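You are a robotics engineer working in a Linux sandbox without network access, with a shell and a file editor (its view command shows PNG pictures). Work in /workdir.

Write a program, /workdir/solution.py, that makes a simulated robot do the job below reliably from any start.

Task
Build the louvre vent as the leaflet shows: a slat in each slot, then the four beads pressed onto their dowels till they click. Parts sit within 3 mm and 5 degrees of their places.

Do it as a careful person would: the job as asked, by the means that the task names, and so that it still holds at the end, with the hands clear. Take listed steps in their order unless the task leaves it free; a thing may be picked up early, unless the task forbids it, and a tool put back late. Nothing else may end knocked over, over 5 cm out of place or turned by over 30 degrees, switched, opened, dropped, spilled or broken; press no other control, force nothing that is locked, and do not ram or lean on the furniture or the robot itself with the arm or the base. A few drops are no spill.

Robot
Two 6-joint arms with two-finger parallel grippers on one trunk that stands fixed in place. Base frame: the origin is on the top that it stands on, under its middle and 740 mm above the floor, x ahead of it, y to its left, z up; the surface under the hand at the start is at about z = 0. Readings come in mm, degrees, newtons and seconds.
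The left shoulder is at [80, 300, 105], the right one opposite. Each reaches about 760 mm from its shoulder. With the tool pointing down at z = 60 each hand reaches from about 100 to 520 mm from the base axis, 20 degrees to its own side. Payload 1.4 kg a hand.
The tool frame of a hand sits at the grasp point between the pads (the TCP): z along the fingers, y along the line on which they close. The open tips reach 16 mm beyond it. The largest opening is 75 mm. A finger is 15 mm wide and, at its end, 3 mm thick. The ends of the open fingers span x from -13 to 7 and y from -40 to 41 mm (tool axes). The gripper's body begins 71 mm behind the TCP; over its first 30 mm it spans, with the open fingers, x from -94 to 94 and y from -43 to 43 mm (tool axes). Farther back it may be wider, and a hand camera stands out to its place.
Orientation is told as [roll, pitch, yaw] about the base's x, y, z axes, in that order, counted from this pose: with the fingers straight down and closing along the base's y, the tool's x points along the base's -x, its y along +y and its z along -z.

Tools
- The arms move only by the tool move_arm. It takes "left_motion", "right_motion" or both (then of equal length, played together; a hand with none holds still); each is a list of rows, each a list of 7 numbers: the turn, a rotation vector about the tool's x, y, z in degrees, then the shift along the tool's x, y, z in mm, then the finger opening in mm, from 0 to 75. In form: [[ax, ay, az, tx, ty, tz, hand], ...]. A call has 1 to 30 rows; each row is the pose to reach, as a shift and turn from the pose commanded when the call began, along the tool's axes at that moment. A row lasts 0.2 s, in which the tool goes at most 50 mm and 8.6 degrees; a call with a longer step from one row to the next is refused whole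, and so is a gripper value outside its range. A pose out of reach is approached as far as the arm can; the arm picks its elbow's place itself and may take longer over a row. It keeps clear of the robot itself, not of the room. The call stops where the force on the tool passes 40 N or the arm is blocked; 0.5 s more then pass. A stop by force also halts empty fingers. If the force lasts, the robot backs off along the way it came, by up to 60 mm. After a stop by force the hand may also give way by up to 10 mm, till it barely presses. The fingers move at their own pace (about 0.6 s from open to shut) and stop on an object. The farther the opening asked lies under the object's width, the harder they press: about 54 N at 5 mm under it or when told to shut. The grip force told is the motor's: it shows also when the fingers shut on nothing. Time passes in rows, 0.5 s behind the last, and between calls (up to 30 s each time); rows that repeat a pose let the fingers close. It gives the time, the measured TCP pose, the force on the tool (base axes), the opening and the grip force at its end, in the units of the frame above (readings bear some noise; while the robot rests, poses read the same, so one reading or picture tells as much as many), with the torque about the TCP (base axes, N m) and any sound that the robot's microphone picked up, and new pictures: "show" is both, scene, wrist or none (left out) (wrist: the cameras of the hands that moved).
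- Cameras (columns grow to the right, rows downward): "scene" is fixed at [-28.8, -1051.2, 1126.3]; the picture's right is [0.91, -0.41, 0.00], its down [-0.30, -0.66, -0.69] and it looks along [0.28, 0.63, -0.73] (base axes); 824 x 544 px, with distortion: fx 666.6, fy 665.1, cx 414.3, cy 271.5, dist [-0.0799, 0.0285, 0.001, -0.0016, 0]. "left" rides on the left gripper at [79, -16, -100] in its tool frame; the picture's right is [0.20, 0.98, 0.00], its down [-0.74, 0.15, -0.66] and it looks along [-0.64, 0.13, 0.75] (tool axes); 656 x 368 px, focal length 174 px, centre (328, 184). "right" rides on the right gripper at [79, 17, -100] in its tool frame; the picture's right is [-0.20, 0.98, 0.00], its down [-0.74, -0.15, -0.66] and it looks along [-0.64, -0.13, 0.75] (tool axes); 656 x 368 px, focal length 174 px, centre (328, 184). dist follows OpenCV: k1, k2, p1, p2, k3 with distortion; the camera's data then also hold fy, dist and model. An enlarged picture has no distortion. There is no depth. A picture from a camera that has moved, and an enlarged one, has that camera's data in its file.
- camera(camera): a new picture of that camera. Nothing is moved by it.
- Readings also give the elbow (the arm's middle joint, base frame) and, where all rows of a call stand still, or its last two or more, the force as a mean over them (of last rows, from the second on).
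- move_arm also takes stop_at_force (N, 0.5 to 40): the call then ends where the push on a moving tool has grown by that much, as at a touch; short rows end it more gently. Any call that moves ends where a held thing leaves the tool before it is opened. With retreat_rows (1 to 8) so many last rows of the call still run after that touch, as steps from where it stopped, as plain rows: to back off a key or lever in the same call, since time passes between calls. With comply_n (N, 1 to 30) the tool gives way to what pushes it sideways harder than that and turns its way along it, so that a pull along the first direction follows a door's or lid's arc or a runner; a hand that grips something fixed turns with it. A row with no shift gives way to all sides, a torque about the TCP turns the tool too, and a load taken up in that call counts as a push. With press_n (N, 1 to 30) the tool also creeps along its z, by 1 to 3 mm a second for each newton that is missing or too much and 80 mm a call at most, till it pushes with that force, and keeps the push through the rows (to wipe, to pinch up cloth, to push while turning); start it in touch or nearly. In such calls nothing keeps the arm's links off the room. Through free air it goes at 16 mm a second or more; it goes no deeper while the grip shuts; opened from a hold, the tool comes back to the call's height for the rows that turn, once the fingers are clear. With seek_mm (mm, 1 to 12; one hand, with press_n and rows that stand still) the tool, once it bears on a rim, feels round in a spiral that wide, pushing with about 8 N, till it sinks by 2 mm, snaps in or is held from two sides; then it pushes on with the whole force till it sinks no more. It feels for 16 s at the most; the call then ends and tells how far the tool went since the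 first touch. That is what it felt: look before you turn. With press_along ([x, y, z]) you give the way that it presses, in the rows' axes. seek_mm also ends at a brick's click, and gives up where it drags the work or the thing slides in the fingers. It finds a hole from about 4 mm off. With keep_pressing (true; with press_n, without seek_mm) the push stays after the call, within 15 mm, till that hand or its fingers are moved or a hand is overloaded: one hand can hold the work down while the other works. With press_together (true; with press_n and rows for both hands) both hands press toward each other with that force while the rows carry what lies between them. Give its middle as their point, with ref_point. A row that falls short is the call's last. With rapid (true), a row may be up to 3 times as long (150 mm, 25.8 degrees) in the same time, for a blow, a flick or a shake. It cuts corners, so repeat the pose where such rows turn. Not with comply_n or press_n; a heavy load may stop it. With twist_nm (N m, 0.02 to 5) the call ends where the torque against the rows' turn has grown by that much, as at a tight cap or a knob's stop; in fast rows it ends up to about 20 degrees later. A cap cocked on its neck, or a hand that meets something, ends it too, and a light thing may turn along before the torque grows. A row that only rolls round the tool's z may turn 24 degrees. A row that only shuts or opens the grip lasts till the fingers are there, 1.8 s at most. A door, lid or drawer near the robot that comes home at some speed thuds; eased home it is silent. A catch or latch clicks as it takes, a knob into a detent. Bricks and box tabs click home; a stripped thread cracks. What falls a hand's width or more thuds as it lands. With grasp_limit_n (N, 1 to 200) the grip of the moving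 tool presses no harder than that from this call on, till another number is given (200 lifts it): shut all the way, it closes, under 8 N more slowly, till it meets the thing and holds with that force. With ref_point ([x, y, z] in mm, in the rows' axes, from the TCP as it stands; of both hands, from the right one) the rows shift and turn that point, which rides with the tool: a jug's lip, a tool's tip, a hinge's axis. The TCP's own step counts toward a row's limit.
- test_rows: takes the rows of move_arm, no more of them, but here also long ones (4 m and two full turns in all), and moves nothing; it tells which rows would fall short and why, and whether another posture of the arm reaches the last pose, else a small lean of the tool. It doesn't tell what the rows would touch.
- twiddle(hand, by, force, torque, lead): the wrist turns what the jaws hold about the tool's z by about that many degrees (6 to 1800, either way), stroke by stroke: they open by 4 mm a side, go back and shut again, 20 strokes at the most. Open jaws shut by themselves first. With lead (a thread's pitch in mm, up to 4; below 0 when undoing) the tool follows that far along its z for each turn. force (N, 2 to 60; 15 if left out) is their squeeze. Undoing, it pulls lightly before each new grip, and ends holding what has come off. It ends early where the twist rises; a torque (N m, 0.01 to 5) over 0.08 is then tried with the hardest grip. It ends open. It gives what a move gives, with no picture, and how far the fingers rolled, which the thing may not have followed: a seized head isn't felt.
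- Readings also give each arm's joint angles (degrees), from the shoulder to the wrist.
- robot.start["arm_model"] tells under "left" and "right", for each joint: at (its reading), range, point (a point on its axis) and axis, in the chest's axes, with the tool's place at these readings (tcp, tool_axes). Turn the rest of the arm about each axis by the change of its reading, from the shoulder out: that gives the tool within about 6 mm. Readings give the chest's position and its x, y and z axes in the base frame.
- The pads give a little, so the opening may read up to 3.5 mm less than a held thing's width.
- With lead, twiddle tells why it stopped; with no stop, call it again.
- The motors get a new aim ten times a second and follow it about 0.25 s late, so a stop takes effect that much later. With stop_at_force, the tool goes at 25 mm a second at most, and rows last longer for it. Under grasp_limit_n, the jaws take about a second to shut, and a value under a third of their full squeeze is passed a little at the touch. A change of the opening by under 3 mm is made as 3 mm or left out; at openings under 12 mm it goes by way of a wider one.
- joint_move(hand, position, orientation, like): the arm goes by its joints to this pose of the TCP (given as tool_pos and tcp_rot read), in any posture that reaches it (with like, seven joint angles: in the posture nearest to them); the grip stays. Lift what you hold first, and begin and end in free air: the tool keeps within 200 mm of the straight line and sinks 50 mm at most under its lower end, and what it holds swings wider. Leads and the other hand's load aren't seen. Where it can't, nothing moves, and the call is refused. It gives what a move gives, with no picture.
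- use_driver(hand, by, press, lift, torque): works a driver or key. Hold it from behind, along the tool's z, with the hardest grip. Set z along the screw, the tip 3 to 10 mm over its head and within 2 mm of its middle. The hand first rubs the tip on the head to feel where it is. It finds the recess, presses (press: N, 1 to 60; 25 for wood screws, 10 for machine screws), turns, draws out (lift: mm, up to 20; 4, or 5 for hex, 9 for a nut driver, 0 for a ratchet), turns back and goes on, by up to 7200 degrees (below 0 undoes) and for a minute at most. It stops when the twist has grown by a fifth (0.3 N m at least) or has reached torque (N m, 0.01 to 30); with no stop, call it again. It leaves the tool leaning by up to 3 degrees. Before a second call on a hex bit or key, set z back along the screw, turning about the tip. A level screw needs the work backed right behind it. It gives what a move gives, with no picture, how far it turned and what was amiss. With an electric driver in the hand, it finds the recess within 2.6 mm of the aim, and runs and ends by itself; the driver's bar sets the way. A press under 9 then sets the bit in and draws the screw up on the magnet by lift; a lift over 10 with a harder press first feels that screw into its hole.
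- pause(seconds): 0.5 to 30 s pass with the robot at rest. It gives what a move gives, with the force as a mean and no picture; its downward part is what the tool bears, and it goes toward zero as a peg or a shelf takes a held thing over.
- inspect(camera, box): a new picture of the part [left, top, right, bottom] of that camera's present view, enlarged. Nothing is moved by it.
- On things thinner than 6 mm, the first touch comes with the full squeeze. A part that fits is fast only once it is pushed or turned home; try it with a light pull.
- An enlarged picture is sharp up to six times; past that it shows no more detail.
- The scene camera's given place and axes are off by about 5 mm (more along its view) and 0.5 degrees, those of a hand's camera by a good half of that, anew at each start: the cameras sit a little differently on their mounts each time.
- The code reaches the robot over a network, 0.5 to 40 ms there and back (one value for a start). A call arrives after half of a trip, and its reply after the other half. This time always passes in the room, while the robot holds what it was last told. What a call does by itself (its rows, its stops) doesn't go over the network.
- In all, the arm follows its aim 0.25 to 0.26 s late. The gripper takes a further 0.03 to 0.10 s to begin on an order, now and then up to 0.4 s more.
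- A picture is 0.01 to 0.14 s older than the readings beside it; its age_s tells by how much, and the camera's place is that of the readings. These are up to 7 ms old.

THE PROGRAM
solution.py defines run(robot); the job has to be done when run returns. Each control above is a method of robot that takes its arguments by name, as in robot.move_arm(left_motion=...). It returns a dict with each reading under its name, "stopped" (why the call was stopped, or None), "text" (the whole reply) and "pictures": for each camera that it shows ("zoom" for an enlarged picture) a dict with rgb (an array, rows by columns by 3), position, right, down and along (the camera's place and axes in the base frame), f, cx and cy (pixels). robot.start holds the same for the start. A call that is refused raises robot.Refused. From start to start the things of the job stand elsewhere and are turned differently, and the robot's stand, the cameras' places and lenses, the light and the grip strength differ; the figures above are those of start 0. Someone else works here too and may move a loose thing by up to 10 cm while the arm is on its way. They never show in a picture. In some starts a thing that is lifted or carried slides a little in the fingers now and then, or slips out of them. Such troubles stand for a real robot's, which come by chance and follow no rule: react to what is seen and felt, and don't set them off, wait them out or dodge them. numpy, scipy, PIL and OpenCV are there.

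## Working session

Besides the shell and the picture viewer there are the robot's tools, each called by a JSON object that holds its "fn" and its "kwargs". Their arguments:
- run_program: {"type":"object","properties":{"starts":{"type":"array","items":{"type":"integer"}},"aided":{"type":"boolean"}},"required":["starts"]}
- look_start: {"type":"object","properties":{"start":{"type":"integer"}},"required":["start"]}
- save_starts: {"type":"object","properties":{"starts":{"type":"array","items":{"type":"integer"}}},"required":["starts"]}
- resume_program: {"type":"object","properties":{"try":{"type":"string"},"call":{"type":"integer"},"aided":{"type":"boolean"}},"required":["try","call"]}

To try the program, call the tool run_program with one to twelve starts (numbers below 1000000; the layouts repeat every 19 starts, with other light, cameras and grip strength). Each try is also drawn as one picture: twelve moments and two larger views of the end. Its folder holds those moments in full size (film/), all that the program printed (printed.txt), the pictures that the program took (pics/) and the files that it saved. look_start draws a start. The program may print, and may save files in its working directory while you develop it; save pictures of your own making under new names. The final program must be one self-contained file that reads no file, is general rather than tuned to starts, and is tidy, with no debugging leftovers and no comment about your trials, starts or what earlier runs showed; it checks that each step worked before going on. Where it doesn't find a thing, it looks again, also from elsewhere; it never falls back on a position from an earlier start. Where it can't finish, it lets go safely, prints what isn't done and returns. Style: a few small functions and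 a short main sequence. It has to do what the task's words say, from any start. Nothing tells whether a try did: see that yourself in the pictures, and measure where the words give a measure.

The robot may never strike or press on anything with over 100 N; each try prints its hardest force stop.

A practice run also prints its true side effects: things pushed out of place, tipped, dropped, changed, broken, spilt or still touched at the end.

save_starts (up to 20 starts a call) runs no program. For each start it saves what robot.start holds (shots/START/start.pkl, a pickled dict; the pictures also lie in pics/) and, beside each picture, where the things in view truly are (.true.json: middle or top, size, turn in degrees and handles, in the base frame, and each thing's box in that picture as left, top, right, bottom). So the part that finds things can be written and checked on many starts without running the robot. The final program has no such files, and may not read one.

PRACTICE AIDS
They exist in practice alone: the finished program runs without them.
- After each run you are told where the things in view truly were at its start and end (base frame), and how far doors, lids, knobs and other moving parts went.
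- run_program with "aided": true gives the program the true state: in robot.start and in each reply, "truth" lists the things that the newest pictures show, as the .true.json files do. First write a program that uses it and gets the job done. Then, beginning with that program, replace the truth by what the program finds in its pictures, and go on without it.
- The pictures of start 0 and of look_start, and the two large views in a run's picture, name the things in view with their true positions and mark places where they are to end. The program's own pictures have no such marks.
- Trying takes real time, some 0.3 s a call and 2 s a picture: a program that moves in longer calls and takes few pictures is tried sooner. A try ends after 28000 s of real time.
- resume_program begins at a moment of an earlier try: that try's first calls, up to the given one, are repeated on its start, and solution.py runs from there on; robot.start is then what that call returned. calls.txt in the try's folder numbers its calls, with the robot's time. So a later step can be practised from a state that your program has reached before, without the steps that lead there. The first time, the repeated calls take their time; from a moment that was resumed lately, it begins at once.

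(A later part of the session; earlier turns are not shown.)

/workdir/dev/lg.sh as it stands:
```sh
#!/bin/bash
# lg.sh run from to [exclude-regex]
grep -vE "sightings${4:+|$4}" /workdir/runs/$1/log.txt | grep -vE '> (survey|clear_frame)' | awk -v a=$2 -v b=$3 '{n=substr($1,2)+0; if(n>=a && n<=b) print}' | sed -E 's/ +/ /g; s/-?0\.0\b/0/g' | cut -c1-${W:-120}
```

{"fn": "run_program", "kwargs": {"starts": [38,40,44,37]}}

```text
start 38: the program ran to its end; ended at 2147 s after 1078 calls; force stops 0; side effects: none; picture: runs/025_start38/film.png
truly, at the start (base frame, mm): louvre slat middle [365.0, 315.0, 28.0], turned -91.0 degrees; louvre slat middle [364.0, 273.0, 28.0], turned -91.0 degrees; louvre slat middle [364.0, 231.0, 28.0], turned -91.0 degrees; louvre slat middle [363.0, 189.0, 28.0], turned -91.0 degrees; louvre slat middle [362.0, 147.0, 28.0], turned -91.0 degrees; louvre slat middle [217.0, -371.0, 28.0], turned -110.0 degrees; louvre slat middle [203.0, -411.0, 28.0], turned -110.0 degrees; louvre slat middle [189.0, -450.0, 28.0], turned -110.0 degrees; louvre slat middle [175.0, -490.0, 28.0], turned -110.0 degrees; long bead middle [481.0, -157.0, 6.0], turned -88.0 degrees; short bead middle [595.0, 226.0, 6.0], turned 28.0 degrees; long bead middle [533.0, -150.0, 6.0], turned -90.0 degrees; short bead middle [507.0, -510.0, 6.0], turned -51.0 degrees; slat holder middle [364.0, 231.0, 11.0], turned -91.0 degrees; slat holder middle [196.0, -430.0, 11.0], turned -110.0 degrees
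truly, at the end (base frame, mm): louvre slat middle [366.0, 315.0, 28.0], turned -91.0 degrees; louvre slat middle [174.0, -115.0, 18.0], turned 0.0 degrees; louvre slat middle [335.0, -77.0, 23.0], turned -90.0 degrees; louvre slat middle [335.0, -114.0, 20.0], turned 90.0 degrees; louvre slat middle [335.0, -148.0, 20.0], turned 90.0 degrees; louvre slat middle [334.0, -250.0, 20.0], turned -90.0 degrees; louvre slat middle [335.0, -216.0, 20.0], turned -90.0 degrees; louvre slat middle [335.0, -284.0, 20.0], turned 90.0 degrees; louvre slat middle [335.0, -182.0, 20.0], turned -90.0 degrees; long bead middle [481.0, -157.0, 6.0], turned -88.0 degrees; short bead middle [595.0, 226.0, 6.0], turned 28.0 degrees; long bead middle [533.0, -150.0, 6.0], turned -90.0 degrees; short bead middle [507.0, -510.0, 6.0], turned -51.0 degrees; slat holder middle [195.0, -432.0, 11.0], turned -110.0 degrees; slat holder middle [364.0, 231.0, 11.0], turned -91.0 degrees
c57 DROP slat slide slot_in [ 336. -324.   72.]
c59 Trying again: the slat slipped out of the fingers
c66 found slat [  6.  24. -38.] z 34.0 up [0.3 0.8 0.4] hunt
c171 DROP slat slide take [ 195. -414.   59.]
c172 Trying again: the slat slipped out of the fingers
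c178 found slat [  3.  -1. -31.] z 29.0 up [ 0. -0.  1.] hunt
c239 DROP slat slide slot_in [ 325. -206.   52.]
c241 Trying again: the slat slipped out of the fingers
c248 found slat [  4.  22. -32.] z 20.0 up [-0.   0.6  0.8] hunt
c345 DROP slat slide slot_in [ 331. -150.   68.]
c347 Trying again: the slat slipped out of the fingers
c399 found slat [109. 150. -64.] z 3.0 up [0. 1. 0.] survey
c444 Trying again: the slat didn't go in
c466 Trying again: the slat didn't go in
c519 Trying again: the slat didn't go in
c536 Trying again: the slat didn't go in
c591 Trying again: the slat didn't go in
c682 Trying again: the slat didn't go in
c742 Trying again: the slat didn't go in
c768 Trying again: the slat didn't go in
c827 Trying again: the slat didn't go in
c849 Trying again: the slat didn't go in
c909 Trying again: the slat didn't go in
c931 Trying again: the slat didn't go in
c990 Trying again: the slat didn't go in
c1014 Trying again: the slat didn't go in
c1072 Stopped, as the slat didn't go in. Not done: slat 7, slat 8, slat 9, long bead 1, long bead 2, short bead 1, short bead 2
1078 2495

start 40: the program ran to its end; ended at 3604 s after 1353 calls; force stops 0; side effects: none; picture: runs/025_start40/film.png
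truly, at the start (base frame, mm): louvre slat middle [256.0, 434.0, 28.0], turned -101.0 degrees; louvre slat middle [248.0, 393.0, 28.0], turned -101.0 degrees; louvre slat middle [240.0, 351.0, 28.0], turned -101.0 degrees; louvre slat middle [232.0, 310.0, 28.0], turned -101.0 degrees; louvre slat middle [224.0, 269.0, 28.0], turned -101.0 degrees; louvre slat middle [302.0, -302.0, 28.0], turned -126.0 degrees; louvre slat middle [278.0, -335.0, 28.0], turned -126.0 degrees; louvre slat middle [253.0, -369.0, 28.0], turned -126.0 degrees; louvre slat middle [228.0, -403.0, 28.0], turned -126.0 degrees; long bead middle [431.0, -56.0, 6.0], turned -90.0 degrees; short bead middle [389.0, 539.0, 6.0], turned -72.0 degrees; long bead middle [478.0, -14.0, 6.0], turned -88.0 degrees; short bead middle [515.0, -343.0, 6.0], turned 61.0 degrees; slat holder middle [265.0, -352.0, 11.0], turned -126.0 degrees; slat holder middle [240.0, 351.0, 11.0], turned -101.0 degrees; leaflet middle [618.0, -1.0, 133.0], turned -89.0 degrees
truly, at the end (base frame, mm): louvre slat middle [286.0, 70.0, 20.0], turned -90.0 degrees; louvre slat middle [486.0, -90.0, 15.0], turned 3.0 degrees; louvre slat middle [285.0, 36.0, 20.0], turned 90.0 degrees; louvre slat middle [285.0, 2.0, 20.0], turned -90.0 degrees; louvre slat middle [285.0, 104.0, 20.0], turned 90.0 degrees; louvre slat middle [285.0, -134.0, 20.0], turned -90.0 degrees; louvre slat middle [285.0, -100.0, 20.0], turned -90.0 degrees; louvre slat middle [285.0, -66.0, 20.0], turned -90.0 degrees; louvre slat middle [285.0, -32.0, 20.0], turned -90.0 degrees; long bead middle [427.0, 0.0, 6.0], turned -90.0 degrees; short bead middle [389.0, 539.0, 6.0], turned -72.0 degrees; long bead middle [478.0, -14.0, 6.0],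 turned -88.0 degrees; short bead middle [515.0, -343.0, 6.0], turned 61.0 degrees; slat holder middle [240.0, 353.0, 11.0], turned -100.0 degrees; slat holder middle [266.0, -351.0, 11.0], turned -127.0 degrees
c109 DROP slat slide take [ 238. -358.   68.]
c110 Trying again: the slat slipped out of the fingers
c117 found slat [  2.   0. -40.] z 28.0 up [ 0. -0.  1.] hunt
c138 DROP slat slide slot_in [273. -85.  63.]
c140 Trying again: the slat slipped out of the fingers
c147 found slat [  1.  15. -28.] z 35.0 up [0.3 0.6 0.7] hunt
c233 DROP slat slide take [224. 363.  69.]
c234 Trying again: the slat slipped out of the fingers
c241 found slat [  4.  18. -45.] z 24.0 up [0. 1. 0.] hunt
c308 DROP slat slide take [234. 404.  69.]
c309 Trying again: the slat slipped out of the fingers
c316 found slat [  1.  -4. -33.] z 36.0 up [-0.2  0.   1. ] hunt
c329 DROP slat travel hand_over [384.  64. 233.]
c330 Trying again: the slat slipped out of the fingers
c393 found slat [   0. -243. -230.] z 3.0 up [0. 1. 0.] survey
c436 Trying again: the slat didn't go in
c503 Trying again: the slat is not where it was
c562 Trying again: the lost slat isn't found
c628 found slat [-57. -44.   0.] z 3.0 up [0. 1. 0.] survey
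c632 Trying again: the slat is not where it was
c695 found slat [ 56. 283.   0.] z 3.0 up [0. 1. 0.] survey
c819 Trying again: the slat can't be gripped where it is
c825 found slat [  6. -21.  34.] z 37.0 up [ 0.  -0.5  0.9] hunt
c836 Trying again: the slat couldn't be gripped
c899 found slat [-65. 243. -31.] z 3.0 up [0. 1. 0.] survey
c910 Trying again: the slat can't be gripped where it is
c974 found slat [   6. -278.    0.] z 3.0 up [0. 1. 0.] survey
c982 Trying again: the slat can't be gripped where it is
c1039 Trying again: the lost slat isn't found
c1098 Trying again: no slat is to be found
c1161 found slat [-113. -200.    0.] z 3.0 up [0. 1. 0.] survey
c1166 Trying again: the slat is not where it was
c1222 found slat [ 54. 473.   0.] z 3.0 up [0. 1. 0.] survey
c1232 Trying again: the slat can't be gripped where it is
c1290 Trying again: no slat is to be found
c1350 found slat [ -26. -449.    0.] z 3.0 up [0. 1. 0.] survey
c1352 Stopped, as the slat is not where it was. Not done: slat 9, long bead 1, long bead 2, short bead 1, short bead 2
1353 3440

start 44: the program ran to its end; ended at 1434 s after 762 calls; force stops 0; side effects: none; picture: runs/025_start44/film.png
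truly, at the start (base frame, mm): louvre slat middle [245.0, 679.0, 28.0], turned -74.0 degrees; louvre slat middle [257.0, 639.0, 28.0], turned -74.0 degrees; louvre slat middle [269.0, 599.0, 28.0], turned -74.0 degrees; louvre slat middle [280.0, 558.0, 28.0], turned -74.0 degrees; louvre slat middle [292.0, 518.0, 28.0], turned -74.0 degrees; louvre slat middle [188.0, -29.0, 28.0], turned -84.0 degrees; louvre slat middle [193.0, -71.0, 28.0], turned -84.0 degrees; louvre slat middle [197.0, -112.0, 28.0], turned -84.0 degrees; louvre slat middle [202.0, -154.0, 28.0], turned -84.0 degrees; long bead middle [466.0, 192.0, 6.0], turned 93.0 degrees; short bead middle [534.0, 551.0, 6.0], turned -82.0 degrees; long bead middle [533.0, 250.0, 6.0], turned -90.0 degrees; short bead middle [444.0, -90.0, 6.0], turned 149.0 degrees; leaflet middle [666.0, 247.0, 133.0], turned -91.0 degrees; slat holder middle [195.0, -92.0, 11.0], turned -84.0 degrees; slat holder middle [269.0, 599.0, 11.0], turned -74.0 degrees
truly, at the end (base frame, mm): louvre slat middle [335.0, 388.0, 20.0], turned -90.0 degrees; louvre slat middle [335.0, 354.0, 20.0], turned -90.0 degrees; louvre slat middle [335.0, 320.0, 20.0], turned -90.0 degrees; louvre slat middle [335.0, 286.0, 20.0], turned -90.0 degrees; louvre slat middle [335.0, 252.0, 20.0], turned -90.0 degrees; louvre slat middle [336.0, 116.0, 20.0], turned 90.0 degrees; louvre slat middle [335.0, 150.0, 20.0], turned -90.0 degrees; louvre slat middle [335.0, 184.0, 20.0], turned -90.0 degrees; louvre slat middle [335.0, 218.0, 20.0], turned -90.0 degrees; long bead middle [412.0, 250.0, 46.0], turned 90.0 degrees; short bead middle [335.0, 427.0, 46.0], turned -90.0 degrees; long bead middle [259.0, 250.0, 46.0], turned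 -90.0 degrees; short bead middle [335.0, 73.0, 46.0], turned 90.0 degrees; slat holder middle [268.0, 600.0, 11.0], turned -74.0 degrees
c47 DROP slat slide slot_in [325.  80.  62.]
c49 Trying again: the slat slipped out of the fingers
c59 found slat [  5.  12. -27.] z 34.0 up [ 0.3 -0.7 -0.7] hunt
c230 DROP slat slide take [ 192. -165.   79.]
c231 Trying again: the slat slipped out of the fingers
c238 found slat [  1.   3. -52.] z 27.0 up [ 0. -0.  1.] hunt
c277 Trying again: the slat didn't go in
c391 DROP slat slide take [258. 588.  69.]
c392 Trying again: the slat slipped out of the fingers
c399 found slat [  2.   2. -42.] z 26.0 up [ 0. -0.  1.] hunt
c446 DROP slat slide take [247. 629.  60.]
c447 Trying again: the slat slipped out of the fingers
c454 found slat [ -1.   1. -33.] z 27.0 up [-0. -0.  1.] hunt
c517 DROP slat slide slot_in [322. 357.  50.]
c519 Trying again: the slat slipped out of the fingers
c526 found slat [  4.  20. -29.] z 20.0 up [-0.   0.6  0.8] hunt
c535 Trying again: the long bead can't be gripped where it is
c542 found long bead [23.  1.  0.] z 6.0 up [ 0.  -0.2  1. ] hunt
c576 Trying again: the long bead didn't go in
c660 Trying again: the short bead can't be gripped where it is
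c668 found short bead [-6.  5. -0.] z 6.0 up [0. 0. 1.] hunt
762 1665

start 37: the program ran to its end; ended at 3173 s after 1410 calls; force stops 0; side effects: none; picture: runs/025_start37/film.png
truly, at the start (base frame, mm): louvre slat middle [244.0, 317.0, 28.0], turned -85.0 degrees; louvre slat middle [248.0, 276.0, 28.0], turned -85.0 degrees; louvre slat middle [251.0, 234.0, 28.0], turned -85.0 degrees; louvre slat middle [255.0, 192.0, 28.0], turned -85.0 degrees; louvre slat middle [258.0, 150.0, 28.0], turned -85.0 degrees; louvre slat middle [285.0, -383.0, 28.0], turned -86.0 degrees; louvre slat middle [288.0, -425.0, 28.0], turned -86.0 degrees; louvre slat middle [291.0, -466.0, 28.0], turned -86.0 degrees; louvre slat middle [294.0, -508.0, 28.0], turned -86.0 degrees; long bead middle [433.0, -143.0, 6.0], turned -92.0 degrees; short bead middle [461.0, 172.0, 6.0], turned 121.0 degrees; long bead middle [483.0, -100.0, 6.0], turned -90.0 degrees; short bead middle [508.0, -406.0, 6.0], turned -82.0 degrees; slat holder middle [290.0, -445.0, 11.0], turned -86.0 degrees; slat holder middle [251.0, 234.0, 11.0], turned -85.0 degrees
truly, at the end (base frame, mm): louvre slat middle [285.0, 38.0, 20.0], turned 90.0 degrees; louvre slat middle [285.0, 4.0, 20.0], turned -90.0 degrees; louvre slat middle [285.0, -30.0, 20.0], turned 90.0 degrees; louvre slat middle [285.0, -64.0, 20.0], turned -90.0 degrees; louvre slat middle [285.0, -132.0, 20.0], turned 90.0 degrees; louvre slat middle [285.0, -98.0, 20.0], turned -90.0 degrees; louvre slat middle [285.0, -200.0, 20.0], turned -90.0 degrees; louvre slat middle [285.0, -234.0, 20.0], turned -90.0 degrees; louvre slat middle [285.0, -166.0, 20.0], turned -90.0 degrees; long bead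 middle [208.0, -100.0, 46.0], turned -90.0 degrees; short bead middle [457.0, 315.0, 6.0], turned 30.0 degrees; long bead middle [361.0, -100.0, 46.0], turned -90.0 degrees; short bead middle [508.0, -406.0, 6.0], turned -82.0 degrees; slat holder middle [290.0, -447.0, 11.0], turned -86.0 degrees; slat holder middle [251.0, 233.0, 11.0], turned -85.0 degrees
c86 DROP slat travel offer [ 311. -336.  107.]
c87 Trying again: the slat slipped out of the fingers
c94 found slat [   1.  -18. -102.] z 4.0 up [-0. -1.  0.] hunt
c156 DROP slat slide slot_in [ 268. -237.   52.]
c158 Trying again: the slat slipped out of the fingers
c165 found slat [  4.  23. -33.] z 20.0 up [-0.   0.6  0.8] hunt
c231 DROP slat slide slot_in [ 265. -169.   56.]
c233 Trying again: the slat slipped out of the fingers
c240 found slat [  8.  23. -36.] z 20.0 up [-0.   0.6  0.8] hunt
c419 DROP slat slide slot_in [268. -66.  54.]
c421 Trying again: the slat slipped out of the fingers
c428 found slat [  2.  22. -34.] z 20.0 up [-0.   0.6  0.8] hunt
c442 DROP slat slide take [229. 262.  69.]
c443 Trying again: the slat slipped out of the fingers
c450 found slat [ -0.  -1. -43.] z 26.0 up [ 0. -0.  1.] hunt
c573 Trying again: the long bead can't be gripped where it is
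c581 found long bead [ 1.  0. -1.] z 5.0 up [ 0. -0.  1.] hunt
c623 Trying again: the long bead didn't go in
c647 Trying again: the long bead didn't go in
c668 Trying again: the long bead didn't go in
c759 Trying again: the short bead can't be gripped where it is
c766 found short bead [ 20. -21.  -0.] z 6.0 up [0. 0. 1.] hunt
c850 Trying again: no hand gets a fit grip on the short bead
c917 Trying again: no hand gets a fit grip on the short bead
c988 Trying again: no hand gets a fit grip on the short bead
c1056 Trying again: no hand gets a fit grip on the short bead
c1124 Trying again: no hand gets a fit grip on the short bead
c1192 Trying again: no hand gets a fit grip on the short bead
c1262 Trying again: no hand gets a fit grip on the short bead
c1329 Trying again: no hand gets a fit grip on the short bead
c1403 Stopped, as no hand gets a fit grip on the short bead. Not done: short bead 1, short bead 2
1410 3400
```

```bash
cd /workdir/dev; W=150 ./lg.sh 025_start37 565 790 | head -150
```

```text
c565 > drive_home slat@[269, 19, 28] seat slat@[269, 24, 20] 0 t1454
c567 L569 p152 see frame 0.93 0 1.1 -0.1 0.1 -0.1 0
c567 L570 p152 see slat 0.84 0 0.4 -0.7 2.4 0.1 0
c567 = misfit [[0,0],[1.1,1.1],[1.4,1.2]]
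c567 > fill seat long bead@[347, -113, 46] t1459
c567 > take seat long bead@[347, -113, 46] t1459
c567 !! TROUBLE plan_pick test
c567 > push long bead@[469, -112, 6] t1459
c567 = plan_push 11.18 right [471, -294, 18, 127, 127, 0] [-0.5,47.0,0]
c569 L571 p153 see frame 0.90 0.4 0.4 0.7 0.1 0 -0.1
c573 PRINT Trying again: the long bead can't be gripped where it is
c573 > hunt long bead@[468, -74, 6] seat long bead@[347, -113, 46] t1473
c576 L572 p154 see frame 0.89 0.7 -0.5 0.3 0 -0.2 0.1
c578 L573 p155 see frame 0.85 0.9 -0.3 0.2 0.1 -0.1 -0.1
c581 L574 p156 see frame 0.98 0 1.1 1.1 0.2 -0.2 0.1
c581 L575 p154 locate_in_all long bead 0.10 -0.9 -0.2 -1.1 0 1.3 0
c581 L576 p155 locate_in_all long bead 0.29 0.3 -1.2 -2.6 -2.9 -0.9 0.4
c581 L577 p156 locate_in_all long bead 0.39 -1.7 -3.3 3.6 0.1 0.1 -0.2
c581 L578 p154 locate_in_all long bead 0.34 0 -0.5 0 0.3 -0.1 -0.4
c581 L579 p155 locate_in_all long bead 0.18 -0.4 0.7 1.4 0.5 -0.3 0.1
c581 L580 p156 locate_in_all long bead 0.33 0 -0.1 0.1 0 0.1 0.1
c581 L581 p154 locate_in_all long bead 0.87 -0.2 0.6 -0.1 -2.7 0 -0.1
c581 L582 p155 locate_in_all long bead 0.91 0.3 0.3 -0.5 0.8 0.2 0.3
c581 L583 p156 locate_in_all long bead 0.83 0 0 -0.5 -0.7 -0.1 0.1
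c581 L584 p154 locate_in_all long bead 0.85 0.2 0.1 0.4 0.3 0.2 -0.2
c581 L585 p155 locate_in_all long bead 0.92 0.1 0 -0.2 0.3 0.1 0.2
c581 L586 p156 locate_in_all long bead 0.82 -0.1 0 -0.3 -0.5 -0.1 0.1
c581 L587 p154 locate_in_all long bead 0.86 -0.5 0.6 1.0 8.5 -0.2 -0.6
c581 L588 p155 locate_in_all long bead 0.91 0.4 0.3 -0.5 0.8 0.2 0.4
c581 L589 p156 locate_in_all long bead 0.83 0 0 -0.6 -0.5 0 0.1
c581 L590 p154 locate_in_all long bead 0.86 0.1 0 0.4 0.5 0.2 -0.2
c581 L591 p155 locate_in_all long bead 0.91 0.1 0 -0.3 0.2 0.1 0.2
c581 L592 p156 locate_in_all long bead 0.82 0 0 -0.3 -0.4 -0.1 0.1
c581 L593 p154 locate_in_all long bead 0.87 0.2 0.2 -0.4 -7.1 0.4 0.3
c581 L594 p155 locate_in_all long bead 0.91 0.3 0.3 -0.5 0.9 0.2 0.3
c581 L595 p156 locate_in_all long bead 0.82 -0.1 -0.1 -0.5 -0.9 -0.1 0.1
c581 L596 p154 locate_in_all long bead 0.86 0.2 0.1 0.4 0.1 0.2 -0.1
c581 L597 p155 locate_in_all long bead 0.92 0.1 0 -0.2 0.3 0.1 0.2
c581 L598 p156 locate_in_all long bead 0.82 -0.1 -0.1 -0.3 -0.6 -0.1 0.1
c581 L599 p154 locate_in_all long bead 0.87 0 1.0 -1.4 -5.1 0.2 -0.1
c581 L600 p155 locate_in_all long bead 0.91 0.4 0.5 -0.5 0.8 0.2 0.4
c581 L601 p156 locate_in_all long bead 0.83 0 0 -0.8 -0.6 0 0.1
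c581 L602 p154 locate_in_all long bead 0.86 0.3 0.1 0.4 0.1 0.2 -0.2
c581 L603 p155 locate_in_all long bead 0.91 0.1 0.1 -0.3 0.3 0.1 0.2
c581 L604 p156 locate_in_all long bead 0.82 0 0 -0.4 -0.5 -0.1 0.1
c581 L605 p154 locate_in_all long bead 0.87 -0.3 0.5 -0.1 -1.0 -0.1 -0.1
c581 L606 p155 locate_in_all long bead 0.91 0.3 0.3 -0.5 0.8 0.2 0.4
c581 L607 p156 locate_in_all long bead 0.82 0 0 -0.6 -0.6 -0.1 0.1
c581 L608 p154 locate_in_all long bead 0.86 0.2 0.1 0.4 0.2 0.2 -0.2
c581 L609 p155 locate_in_all long bead 0.92 0.1 0 -0.2 0.3 0.1 0.2
c581 L610 p156 locate_in_all long bead 0.82 0 0 -0.3 -0.5 -0.1 0.1
c581 L611 p154 locate_in_all long bead 0.82 0.5 1.6 0.9 -3.9 -0.4 -0.2
c581 L612 p155 locate_in_all long bead 0.91 1.0 -1.7 1.2 2.0 -0.6 -0.4
c581 L613 p156 locate_in_all long bead 0.88 -0.2 0.5 0.5 -1.4 0.5 -0.1
c581 L614 p154 locate_in_all long bead 0.80 0.1 0.2 -0.3 0.3 -0.2 0.2
c581 L615 p155 locate_in_all long bead 0.91 0.3 -0.9 0.4 0.5 -0.2 -0.1
c581 L616 p156 locate_in_all long bead 0.86 0 0.3 0.6 -0.8 0.4 -0.1
c581 PRINT found long bead [ 1. 0. -1.] z 5.0 up [ 0. -0. 1.] hunt
c581 > take seat long bead@[347, -113, 46] t1499
c581 = plan_pick left long bead@[469, -74, 5] long bead@[469, -74, 5] [-62, 0, 36, 0, -160, 0]
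c586 L617 p157 see long bead 0.95 -0.3 1.0 2.3 0.2 0.2 -0.2
c586 = plan_pick left long bead@[469, -74, 6] long bead@[469, -74, 6] [-57, 0, 48, 0, -150, 0]
c589 L618 p158 see long bead 0.94 0.1 -0.3 -0.5 0 0 -0.1
c598 L619 p159 see_load long bead 0.94 0.5 0 0.1 0.1 0.1 -0.1
c598 > offer left seat long bead@[347, -113, 46] t1532
c600 L620 p160 see_load long bead 0.80 0.1 0 -0.1 0 0 0
c600 L621 p160 see frame 0.89 -0.4 -0.7 1.2 -0.3 0.1 -0.2
c600 = misfit [[0.6,0.6],[-0.7,0.1],[-1.9,-0.4]]
c600 > peg_on left seat long bead@[347, -113, 46] t1537
c603 L622 p161 see_load long bead 0.87 -0.2 0 0 -0.1 0.1 -0.1
c603 L623 p161 see frame 0.86 0 -0.1 -1.0 0 0 -0.1
c603 = misfit [[0.6,0.6],[0.2,1.0],[1.4,1.1]]
c605 L624 p162 see_load long bead 0.94 0.1 -0.2 -0.3 -0.2 -0.2 0.1
c605 L625 p162 see frame 0.87 -0.6 0 0 0 0.1 -0.1
c605 = misfit [[-0.2,-0.2],[-1.8,-0.7],[0.4,1.0]]
c609 L626 p163 see_load long bead 0.87 0.1 0 0 0 -0.1 0
c609 L627 p163 see frame 0.89 0.1 -0.3 1.0 -0.1 0 0
c609 = misfit [[1.2,1.2],[0.6,1.3],[-3.6,-2.0]]
c611 L628 p164 see_load long bead 0.90 -0.1 0 -0.1 0 0 0
c611 L629 p164 see frame 0.86 0.1 0.1 -0.3 0.1 0 0
c611 = misfit [[0.5,0.5],[0.8,0.6],[-1.0,-0.5]]
c622 L630 p165 see_load long bead 0.94 0 0.1 -0.5 0 -0.6 0
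c622 L631 p165 see frame 0.87 -0.4 1.1 -2.4 0.3 0.2 0.1
c622 = misfit [[-1.8,-1.8],[-2.5,-2.1],[6.0,5.8]]
c623 !! TROUBLE offer the long bead didn't go in
c623 PRINT Trying again: the long bead didn't go in
c625 L632 p166 see_load long bead 0.70 0 0 -0.1 0.1 -0.1 0
c625 L633 p166 see_load long bead 0.70 0 0 -0.2 0 -0.2 0
c625 L634 p166 see_load long bead 0.70 0 0 -0.2 0 -0.2 0
c625 > offer left seat long bead@[347, -113, 46] t1583
c627 L635 p167 see_load long bead 0.81 0.2 0 -0.3 -0.1 -0.2 0.1
c627 L636 p167 see frame 0.91 0.7 -0.3 1.6 -0.2 -0.2 -0.1
c627 = misfit [[0.3,0.3],[0.2,0.7],[-3.1,-1.1]]
c627 > peg_on left seat long bead@[347, -113, 46] t1588
c629 L637 p168 see_load long bead 0.91 0 0 -0.1 0 -0.1 0
c629 L638 p168 see frame 0.86 -0.8 -0.5 0.1 -0.1 0 -0.1
c629 = misfit [[0.9,0.9],[-0.8,-0.2],[-1.1,0.1]]
c631 L639 p169 see_load long bead 0.90 -0.1 0 0.1 0 0.2 -0.1
c631 L640 p169 see frame 0.86 0.3 0.3 -0.3 0 0 0.1
c631 = misfit [[-0.6,-0.6],[0.9,0.1],[1.9,0.5]]
c633 L641 p170 see_load long bead 0.91 0.1 -0.1 -0.2 -0.1 -0.2 0.1
c633 L642 p170 see frame 0.87 -0.2 -0.2 -0.2 0 0 0
c633 = misfit [[-0.4,-0.4],[-1.3,-0.8],[1.2,1.5]]
c635 L643 p171 see_load long bead 0.93 0 -0.1 -0.1 0 0 0
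c635 L644 p171 see frame 0.87 0.3 -0.4 0.6 -0.1 0 0
c635 = misfit [[0,0],[-0.2,-0.2],[-1.9,-1.2]]
c646 L645 p172 see_load long bead 0.93 -0.1 0.2 -0.8 0.1 -1.0 -0.1
c646 L646 p172 see frame 0.86 -1.1 0.4 -1.8 0.2 0.1 -0.2
c646 = misfit [[-2.6,-2.6],[-1.0,-1.2],[5.9,5.7]]
c647 !! TROUBLE offer the long bead didn't go in
c647 PRINT Trying again: the long bead didn't go in
c649 L647 p173 see_load long bead 0.63 0.1 0 -0.2 0 -0.1 0
c649 L648 p173 see_load long bead 0.64 0.1 0 -0.3 0 -0.2 0.1
c649 L649 p173 see_load long bead 0.64 0.1 0 -0.3 0 -0.2 0.1
c649 > offer left seat long bead@[347, -113, 46] t1628
c651 L650 p174 see_load long bead 0.84 0.1 0 -0.3 0 -0.2 0
c651 L651 p174 see frame 0.90 1.1 0 1.1 -0.1 -0.1 0.1
c651 = misfit [[-0.1,-0.1],[1.0,0.8],[-2.3,-0.7]]
c651 > peg_on left seat long bead@[347, -113, 46] t1632
c653 L652 p175 see_load long bead 0.89 0 -0.1 -0.2 0 -0.1 0
c653 L653 p175 see frame 0.87 -0.2 -0.1 -0.1 0 0 0
c653 = misfit [[-0.6,-0.6],[-1.3,-0.9],[0.8,1.2]]
c656 L654 p176 see_load long bead 0.90 0 -0.1 -0.1 0 0 0.1
c656 L655 p176 see frame 0.87 -0.1 -0.4 0.1 0 0 0
c656 = misfit [[0.1,0.1],[-0.7,-0.4],[0,-0.1]]
c667 L656 p177 see_load long bead 0.94 -0.1 0.2 -0.5 0.1 -0.8 -0.1
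c667 L657 p177 see frame 0.87 -0.8 0.7 -1.9 0.2 0.2 0
c667 = misfit [[-2.2,-2.2],[-2.9,-2.4],[6.2,5.9]]
c668 !! TROUBLE offer the long bead didn't go in
c668 PRINT Trying again: the long bead didn't go in
c670 L658 p178 see_load long bead 0.52 0.1 0 -0.3 0 -0.2 0
c670 L659 p178 see_load long bead 0.52 0.1 0 -0.4 0 -0.2 0.1
c670 L660 p178 see_load long bead 0.53 6.6 -0.5 1.6 -0.4 -3.4 0.5
c670 > offer left seat long bead@[347, -113, 46] t1663
c672 L661 p179 see_load long bead 0.83 0.1 0 -0.1 0 -0.1 0
c672 L662 p179 see frame 0.90 0.4 0 1.2 -0.1 -0.1 0
c672 = misfit [[0,0],[0.1,0.3],[-1.9,-0.9]]
c672 > peg_on left seat long bead@[347, -113, 46] t1667
c675 L663 p180 see_load long bead 0.88 0 0 -0.2 0 -0.1 0
c675 L664 p180 see frame 0.87 -1.2 -0.5 -0.4 0 0.1 -0.1
c675 = misfit [[-0.1,-0.1],[-2.1,-1.6],[1.2,0.9]]
c679 L665 p181 see_load long bead 0.92 -0.1 0 0 0 0 0
c679 L666 p181 see frame 0.86 0.7 -0.2 0.2 -0.1 -0.1 0
c679 = misfit [[-0.4,-0.4],[0.3,0.1],[0.8,0.6]]
c690 L667 p182 see_load long bead 0.78 0 0 0 0.1 0 0
c690 L668 p182 see_load long bead 0.78 0 0 0 0.1 0 0
c690 L669 p182 see frame 0.89 -0.2 -0.1 0.6 -0.1 0.1 0
c690 = misfit [[0.3,0.3],[0,0.5],[-1.1,-0.2]]
c692 > drive_home long bead@[347, -113, 49] seat long bead@[347, -113, 46] 0 t1698
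c695 L670 p183 see frame 0.87 -0.7 -1.4 0 -0.1 0 -0.1
```

View /workdir/runs/025_start37/film.png

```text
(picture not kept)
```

```bash
cd /workdir/dev; W=170 ./lg.sh 025_start37 690 920 "locate_in_all" | head -120; grep FOUND ../runs/025_start37/log.txt
```

```text
c690 L667 p182 see_load long bead 0.78 0 0 0 0.1 0 0
c690 L668 p182 see_load long bead 0.78 0 0 0 0.1 0 0
c690 L669 p182 see frame 0.89 -0.2 -0.1 0.6 -0.1 0.1 0
c690 = misfit [[0.3,0.3],[0,0.5],[-1.1,-0.2]]
c692 > drive_home long bead@[347, -113, 49] seat long bead@[347, -113, 46] 0 t1698
c695 L670 p183 see frame 0.87 -0.7 -1.4 0 -0.1 0 -0.1
c695 L671 p183 see long bead 0.87 0.3 -0.2 -0.9 0.1 0.1 0
c695 = misfit [[0.2,0.2],[-0.1,-0.3],[1.3,0.9]]
c695 > press [347, -113, 53, 0, 0, 91] 1 25 t1704
c700 L672 p184 see frame 0.86 -0.2 0.3 0.2 0 0 0
c704 STOP stopped in row 14 (right hand): the force on the tool changed by as much as was asked; the commanded pose now 
c704 TXT heard: snap
c707 L673 p185 see frame 0.82 0.5 0.2 -0.7 0.1 0 0
c707 L674 p185 see long bead 0.78 -0.1 -0.1 -1.9 -0.1 0 0.1
c707 = misfit [[-0.1,-0.1],[-0.4,0.1],[0.1,0.1]]
c707 > fill seat long bead@[194, -115, 46] t1728
c707 > take seat long bead@[194, -115, 46] t1728
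c707 = plan_pick right long bead@[420, -154, 6] long bead@[420, -154, 6] [-45, 0, 12, 0, 180, 0]
c709 L675 p186 see long bead 0.95 -1.5 0.2 0.4 0 0 -0.1
c709 = plan_pick right long bead@[420, -156, 6] long bead@[420, -156, 6] [-45, 0, 12, 0, 180, 0]
c711 L676 p187 see long bead 0.92 -0.3 0.3 0.1 0 0 0
c717 L677 p188 see_load long bead 0.92 -0.7 0 0.1 0.1 -0.1 -0.1
c717 > offer right seat long bead@[194, -115, 46] t1744
c719 L678 p189 see_load long bead 0.91 -0.1 0 0.1 0.1 0 -0.1
c719 L679 p189 see frame 0.75 0.4 -1.2 -0.1 -0.2 -0.1 0.1
c719 = misfit [[1.1,1.1],[0.7,-0.2],[-0.1,0.8]]
c719 > peg_on right seat long bead@[194, -115, 46] t1749
c722 L680 p190 see_load long bead 0.86 0.1 -0.1 0.1 -0.2 -0.3 0.1
c722 L681 p190 see frame 0.73 -0.5 0.4 0.1 0.1 0 0
c722 = misfit [[-0.1,-0.1],[-0.8,-0.4],[0.6,1.4]]
c724 L682 p191 see_load long bead 0.90 -0.1 -0.1 0.1 -0.1 -0.1 0
c724 L683 p191 see frame 0.73 0 -0.7 -0.3 -0.1 0 -0.1
c724 = misfit [[0.5,0.5],[-0.4,0],[0.1,0.6]]
c735 L684 p192 see_load long bead 0.89 0 -0.1 0.1 -0.1 -0.2 0
c735 L685 p192 see frame 0.72 0.1 0.2 0 0 0 0
c735 = misfit [[0.6,0.6],[-0.1,-0.4],[-1.1,0.1]]
c737 > drive_home long bead@[194, -115, 50] seat long bead@[194, -115, 46] 1 t1776
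c739 L686 p193 see frame 0.77 -0.7 -0.4 0.2 -0.1 0 0.1
c739 L687 p193 see long bead 0.67 -0.2 -0.3 -0.9 -0.1 0.2 0.1
c739 = misfit [[-0.2,-0.2],[-0.5,-0.2],[1.6,0.6]]
c739 > press [194, -115, 53, 0, 0, 91] 1 25 t1781
c741 L688 p194 see frame 0.89 -0.3 0.4 -0.2 0 0 0
c744 STOP stopped in row 13 (right hand): the force on the tool changed by as much as was asked; the commanded pose now 
c744 TXT heard: snap
c747 L689 p195 see frame 0.79 -0.4 -0.7 0.4 0 0 -0.1
c747 L690 p195 see long bead 0.64 -0.1 -0.8 -2.7 -0.1 0 0
c747 = misfit [[-0.1,-0.1],[-0.9,-0.7],[-0.7,-0.8]]
c747 > fill seat short bead@[273, -291, 46] t1796
c747 > take seat short bead@[273, -291, 46] t1796
c747 !! TROUBLE plan_pick test
c747 > push short bead@[441, 157, 6] t1796
c747 = plan_push 8.51 left [457, 131, 18, 143, 110, 0] [-43.3,69.6,0]
c752 L691 p196 see frame 0.81 0 0 -0.7 0 -0.2 -0.2
c759 PRINT Trying again: the short bead can't be gripped where it is
c759 > hunt short bead@[406, 212, 6] seat short bead@[273, -291, 46] t1824
c761 L692 p197 see frame 0.72 0.9 -0.2 0.4 0 -0.1 0
c763 L693 p198 see frame 0.00 0 0 0 0 0 0
c766 L694 p199 see frame 0.91 -0.6 -0.2 -0.4 0.1 -0.2 -0.2
c766 PRINT found short bead [ 20. -21. -0.] z 6.0 up [0. 0. 1.] hunt
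c766 > take seat short bead@[273, -291, 46] t1848
c766 = plan_pick left short bead@[426, 191, 6] short bead@[426, 191, 6] [0, 0, 12, 0, 180, 0]
c768 L737 p200 see short bead 0.95 0.2 0.2 1.9 -1.0 0.1 0
c768 = plan_pick left short bead@[426, 191, 7] short bead@[426, 191, 7] [0, 0, 12, 0, 180, 0]
c770 L738 p201 see short bead 0.96 0.2 0.1 0.6 -0.2 0 0
c778 L739 p202 see_load short bead 0.95 -0.7 0 -0.5 0.1 0.2 0
c778 > hand_over left seat short bead@[273, -291, 46] t1868
c778 = plan_meeting [360, 50, 210, -89, -16, 16] [-20, 0, 21, 31, 0, 177]
c781 L740 p203 see_load short bead 0.64 0.1 -0.2 -0.5 -0.1 0.1 0
c781 L741 p203 see_load short bead 0.64 0.1 -0.2 -0.5 -0.1 0.1 0
c781 L742 p203 see_load short bead 0.63 0.1 -0.1 -0.9 -0.1 0 -0.1
c784 L743 p204 see short bead 0.89 -1.9 0 0.2 0.1 -1.5 0.1
c786 L744 p205 see short bead 0.86 -0.2 -0.2 -0.2 0.1 -0.2 0
c796 L745 p206 see_load short bead 0.62 0 -0.3 0.3 0 -0.1 0.2
c796 L746 p206 see_load short bead 0.62 -0.1 -0.3 0.3 0 -0.1 0.2
c796 L747 p206 see_load short bead 0.83 1.9 -0.1 2.7 0 1.1 0.1
c796 > hand_over right seat short bead@[273, -291, 46] t1913
c796 = plan_meeting [300, -50, 210, -90, 0, 0] [0, 0, 12, 180, 0, 0]
c798 L748 p207 see_load short bead 0.84 0.3 0 -0.1 0.1 -0.2 0
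c801 L749 p208 see short bead 0.78 0.9 1.1 -2.3 0.1 -0.9 0.3
c803 L750 p209 see short bead 0.78 -0.1 -0.2 0.3 -0.1 0 -0.2
c813 L751 p210 see_load short bead 0.62 -1.6 0 -0.4 0 -0.4 -0.1
c813 L752 p210 see_load short bead 0.61 -1.6 0 -0.1 0 -0.8 0
c813 L753 p210 see_load short bead 0.68 -1.5 -0.2 -3.3 -0.1 1.4 0
c813 > hand_over left seat short bead@[273, -291, 46] t1960
c813 = plan_meeting [360, 0, 210, 21, -116, -116] [20, 0, 21, 31, 0, -177]
c816 L754 p211 see_load short bead 0.45 0 0.5 -0.6 0.1 0.3 0.4
c816 L755 p211 see_load short bead 0.45 0.1 0 0 0 4.2 0
c816 L756 p211 see_load short bead 0.58 0.1 0 -2.8 0 1.8 -0.1
c819 L757 p212 see short bead 0.71 -1.0 -1.8 -1.5 0.1 -0.7 0.5
c821 L758 p213 see short bead 0.62 0.2 -0.7 -0.1 0 -0.4 0.1
c832 L759 p214 see_load short bead 0.51 0.1 0.2 0 -0.2 0 -0.2
c832 L760 p214 see_load short bead 0.84 0.8 0.3 2.1 -0.4 4.8 -0.3
c832 L761 p214 see_load short bead 0.85 0.8 0.3 2.7 -0.3 4.1 -0.3
c832 > hand_over right seat short bead@[273, -291, 46] t2020
c832 = plan_meeting [360, 0, 210, 21, -116, -116] [-20, 0, 12, 0, 180, 0]
c834 L762 p215 see_load short bead 0.83 0.5 0 0.4 -0.1 0.1 0
c837 L763 p216 see short bead 0.69 -3.3 0 -0.2 0.1 -1.1 0.2
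c839 L764 p217 see short bead 0.57 0 0.4 -0.4 0 -0.1 -0.2
c850 L765 p218 see_load short bead 0.73 1.6 0 -0.1 0 0 0
c850 L766 p218 see_load short bead 0.72 1.6 0 -0.1 0 -0.1 0
c850 L767 p218 see_load short bead 0.74 1.7 0 -0.7 0 -0.6 -0.1
c850 PRINT Trying again: no hand gets a fit grip on the short bead
c852 L768 p219 see_load short bead 0.67 0 0 -0.1 0 0 0
c852 L769 p219 see_load short bead 0.66 0 0 -0.1 0 -0.1 0
c852 L770 p219 see_load short bead 0.70 0.1 0.1 -0.6 0 -0.6 -0.1
c852 > hand_over left seat short bead@[273, -291, 46] t2074
c852 = plan_meeting [360, -50, 150, -90, 0, 0] [19, 0, 9, 16, 0, 179]
c855 L771 p220 see_load short bead 0.76 0 -0.1 -0.2 0 -0.3 0.1
c855 L772 p220 see_load short bead 0.75 0 -0.1 0 0 -0.9 0
c858 L773 p221 see short bead 0.89 -1.4 1.0 -0.8 0.2 -1.0 0
c860 L774 p222 see short bead 0.77 -0.1 0.2 0.1 -0.1 0 0.1
c869 L775 p223 see_load short bead 0.76 -1.3 -0.3 0.9 -0.1 0.4 0.2
c869 L776 p223 see_load short bead 0.81 -2.0 -0.2 1.0 0 0.8 0.1
c869 > hand_over right seat short bead@[273, -291, 46] t2117
c869 = plan_meeting [240, -50, 210, -90, 0, 0] [-20, 0, 12, 0, 180, 0]
c871 L777 p224 see_load short bead 0.81 0.2 0 -0.1 0.1 -0.1 -0.1
c874 L778 p225 see short bead 0.78 3.0 -0.2 0.3 -0.6 1.8 0.4
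c876 L779 p226 see short bead 0.74 0.2 -0.5 -0.2 -0.2 -0.2 0
c885 L780 p227 see_load short bead 0.73 -0.4 0 0 0 0.1 -0.1
c885 L781 p227 see_load short bead 0.73 -0.4 0 0 0 0.4 0
c74  FOUND [('leaflet', [511, -141, -1]), ('frame', [271, -114, 1]), ('holder', [235, 221, 5]), ('holder', [280, -463, 5]), ('long bead', [420, -154, 89]), ('long bead', [469, -112, -89]), ('short bead', [497, -416, 8]), ('short bead', [441, 157, 32])] []
```

```bash
cd /workdir/dev; cat mock.py; cat dbg.py; W=170 ./lg.sh 025_start37 850 1410 "locate_in_all|see" | grep -E "plan_meeting|PRINT" | head -40
```

```text
"""Kinematic dry run of the planners on true or random layouts."""
from feas import *
import feas
def dry(b,verbose=False):
    st=dict(n=0,ho=0,msgs=[],cost=[])
    def play(self,postures,gap=None,**o):
        self.gap=self.gap if gap is None else gap; self.q=self.aim=self.motors=np.array(postures[-1]); st['n']+=1
        self.opening=self.gap if self.gap else (self.width if hasattr(self,'width') else 0)
        if self.load: self.load.pose=self.tool()@self.grip
        return dict(stopped=None)
    S.FRICTION=S.PLAY=np.zeros(6); S.Arm.play=play; S.Arm.view=lambda *a:None; S.Arm.see=lambda *a,**k:1; S.Arm.see_load=lambda *a:True
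    if not hasattr(S,'_ci'): S._ci,S._ho=S.close_in,S.hand_over
    def close_in(bench,arm,source,part,grip): arm.width=width_in(part.shape,grip); S._ci(bench,arm,source,part,grip)
    def ho(*a): st['ho']+=1; return S._ho(*a)
    def dh(arm,seat): arm.slide(hand_at(seat,arm.grip,*seat.stages[-1])); st['cost'].append((arm.side[0],int(round(np.degrees(np.arcsin(arm.grip[0,2])))),int(round(-arm.grip[0,3])))); return True
    def drive(bench,part,seat,clicks):
        arm=min(bench.arms, key=lambda arm: norm((arm.tool() - seat.pose)[:3, 3]))
        look_at(bench,arm,seat.pose[:3,3],(0,0,0),75)
        if seat.shape is not SLAT: press(bench,seat.pose@along(EZ,7),1,25)
    S.close_in,S.hand_over,S.drops_home,S.drive_home=close_in,ho,dh,drive
    S.print=lambda *a: st['msgs'].append(' '.join(map(str,a)))
    for a in b.arms: a.opening=a.gap=50; a.__dict__.pop('width',0)
    k=-1
    try:
        for k,seat in enumerate(seats_in(b.frame.pose)): fill(b,seat)
        k=13
    except Trouble as e: st['msgs'].append('FAILED '+str(e))
    wind_up(b)
    return k,st
def shuffle(b,rng,d=100):
    for t in b.loose:
        for _ in range(50):
            if (abs(apply(inv(b.frame.pose),t.pose[:3,3]))<(65,165,30)).all(): break
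            u=rng.normal(size=2); M=pose((*(u/norm(u)*rng.uniform(0,d)),0))@t.pose@about(EZ,rng.uniform(-20,20)); P=apply(M,t.shape.edges['at'][::3])
            if clearance(P,FIXTURES[1:]+[s for o in b.things if o is not t for s in o.solids])>25 and P[:,0].min()>100 and P[:,0].max()<690 and min(norm(M[:2,3]-(60,300)),norm(M[:2,3]-(60,-300)))<545: t.pose=M; break
if __name__=='__main__':
    for i in map(int,sys.argv[1:]):
        t0=time.time(); rng=np.random.default_rng(i); b=world(i,rng)
        if i>=19: shuffle(b,rng)
        k,st=dry(b); c=collections.Counter(st['cost'])
        print(i,k,'ho',st['ho'],f'{time.time()-t0:.0f}s',dict(c),dict(collections.Counter(st['msgs'])),[(t.shape.name,twist(t.pose)[[0,1,5]].round().tolist()) for t in b.loose if t.parts()] if k<13 else '',flush=True)
import sys,pickle,time,glob,os
sys.path.insert(0,'/workdir/dev')
import cv2,numpy as np
np.set_printoptions(precision=2,suppress=True,linewidth=170)
def source(upto='z'): return ''.join(open(f).read() for f in sorted(glob.glob('/workdir/dev/p/*.py')) if os.path.basename(f)[0]<=upto)
def build(upto='z'):
    import types; m=types.ModuleType('sol'); src=source(upto); fn=f'/tmp/sol_{os.getpid()}.py'; open(fn,'w').write(src); exec(compile(src,fn,'exec'),m.__dict__); return m
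def load(f): return pickle.load(open(f,'rb'))
def mont(ims,cols,out,size=None):
    if size: ims=[cv2.resize(i,size,interpolation=cv2.INTER_AREA) for i in ims]
    h=max(i.shape[0] for i in ims); w=max(i.shape[1] for i in ims)
    rows=(len(ims)+cols-1)//cols; M=np.zeros((rows*h,cols*w,3),np.uint8)
    for k,i in enumerate(ims): M[k//cols*h:k//cols*h+i.shape[0],k%cols*w:k%cols*w+i.shape[1]]=i
    cv2.imwrite(out if '/' in out else '/workdir/v/'+out,M[...,::-1])
def draw(S,view,items,hiders=(),k=1,gamma=.75,text=None,r=10):
    im=cv2.resize((255*(view.rgb/255)**gamma).astype('u1'),None,fx=k,fy=k,interpolation=cv2.INTER_CUBIC)
    for (shape,M),col in zip(items,[(255,0,255),(0,255,255),(255,255,0),(0,0,255)]*5):
        for u in S.visible(view,shape,M,list(hiders))[1]: cv2.circle(im,(int(u[0]*k*16-8),int(u[1]*k*16-8)),r,col,-1,cv2.LINE_AA,4)
    if text: cv2.putText(im,text,(4,im.shape[0]-6),0,.5,(255,255,0),1,cv2.LINE_AA)
    return im
c850 PRINT Trying again: no hand gets a fit grip on the short bead
c852 = plan_meeting [360, -50, 150, -90, 0, 0] [19, 0, 9, 16, 0, 179]
c869 = plan_meeting [240, -50, 210, -90, 0, 0] [-20, 0, 12, 0, 180, 0]
c885 = plan_meeting [360, -50, 210, -90, 0, 0] [-19, 0, 9, 0, -10, 0]
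c901 = plan_meeting [360, -50, 210, -90, 0, 0] [-20, 0, 16, 0, -170, 0]
c917 PRINT Trying again: no hand gets a fit grip on the short bead
c919 = plan_meeting [300, -50, 150, -90, 0, 0] [19, 0, 9, 16, 0, 179]
c935 = plan_meeting [300, -50, 150, -90, 0, 0] [-20, 0, 12, 0, 180, 0]
c952 = plan_meeting [240, 0, 210, 0, 127, 127] [19, 0, 9, 16, 0, 179]
c971 = plan_meeting [300, -50, 210, -90, 0, 0] [-20, 0, 16, 0, -170, 0]
c988 PRINT Trying again: no hand gets a fit grip on the short bead
c990 = plan_meeting [240, 0, 210, -90, 0, 0] [19, 0, 9, 16, 0, 179]
c1006 = plan_meeting [300, -50, 210, -90, 0, 0] [20, 0, 12, 180, 0, 0]
c1022 = plan_meeting [300, 50, 150, 21, -116, -116] [1, 0, 13, 16, 0, -179]
c1040 = plan_meeting [360, 50, 150, 21, -116, -116] [20, 0, 12, 180, 0, 0]
c1056 PRINT Trying again: no hand gets a fit grip on the short bead
c1058 = plan_meeting [300, 50, 210, 21, -116, -116] [20, 0, 16, 16, 0, -179]
c1075 = plan_meeting [360, 0, 210, 0, 127, 127] [19, 0, 9, -179, 0, 16]
c1091 = plan_meeting [360, 50, 150, 21, -116, -116] [20, 0, 16, 16, 0, -179]
c1108 = plan_meeting [360, 0, 210, 0, 127, 127] [-19, 0, 9, 0, 170, 0]
c1124 PRINT Trying again: no hand gets a fit grip on the short bead
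c1126 = plan_meeting [360, 0, 150, 0, 127, 127] [20, 0, 12, 0, 0, -180]
c1143 = plan_meeting [360, 50, 210, -90, 0, 0] [20, 0, 16, 179, 0, 16]
c1160 = plan_meeting [360, 0, 150, -90, 0, 0] [19, 0, 9, 16, 0, 179]
c1176 = plan_meeting [360, -50, 210, -90, 0, 0] [20, 0, 12, 180, 0, 0]
c1192 PRINT Trying again: no hand gets a fit grip on the short bead
c1194 = plan_meeting [240, -50, 210, 0, 127, 127] [-20, 0, 16, 0, 10, 0]
c1211 = plan_meeting [360, -50, 150, 0, 127, 127] [-20, 0, 12, 0, 180, 0]
c1228 = plan_meeting [240, 0, 210, -90, 0, 0] [20, 0, 12, 0, 0, -180]
c1245 = plan_meeting [240, 50, 210, 21, -116, -116] [20, 0, 12, 180, 0, 0]
c1262 PRINT Trying again: no hand gets a fit grip on the short bead
c1264 = plan_meeting [300, 50, 210, 21, -116, -116] [-18, 0, 25, 0, 30, 0]
c1280 = plan_meeting [360, -50, 210, 0, 127, 127] [0, 0, 12, 180, 0, 0]
c1296 = plan_meeting [360, 50, 150, 21, -116, -116] [20, 0, 16, 16, 0, -179]
c1313 = plan_meeting [360, 0, 210, 0, 127, 127] [-1, 0, 13, -179, 0, 16]
c1329 PRINT Trying again: no hand gets a fit grip on the short bead
c1331 = plan_meeting [360, 0, 150, 0, 127, 127] [-40, 0, 12, 0, 0, 0]
c1347 = plan_meeting [360, 50, 210, -90, 0, 0] [20, 0, 16, 179, 0, 16]
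c1365 = plan_meeting [360, 0, 150, -90, 0, 0] [-19, 0, 9, 0, -10, 0]
c1383 = plan_meeting [360, 50, 210, -90, 0, 0] [20, 0, 21, 177, 0, 31]
```

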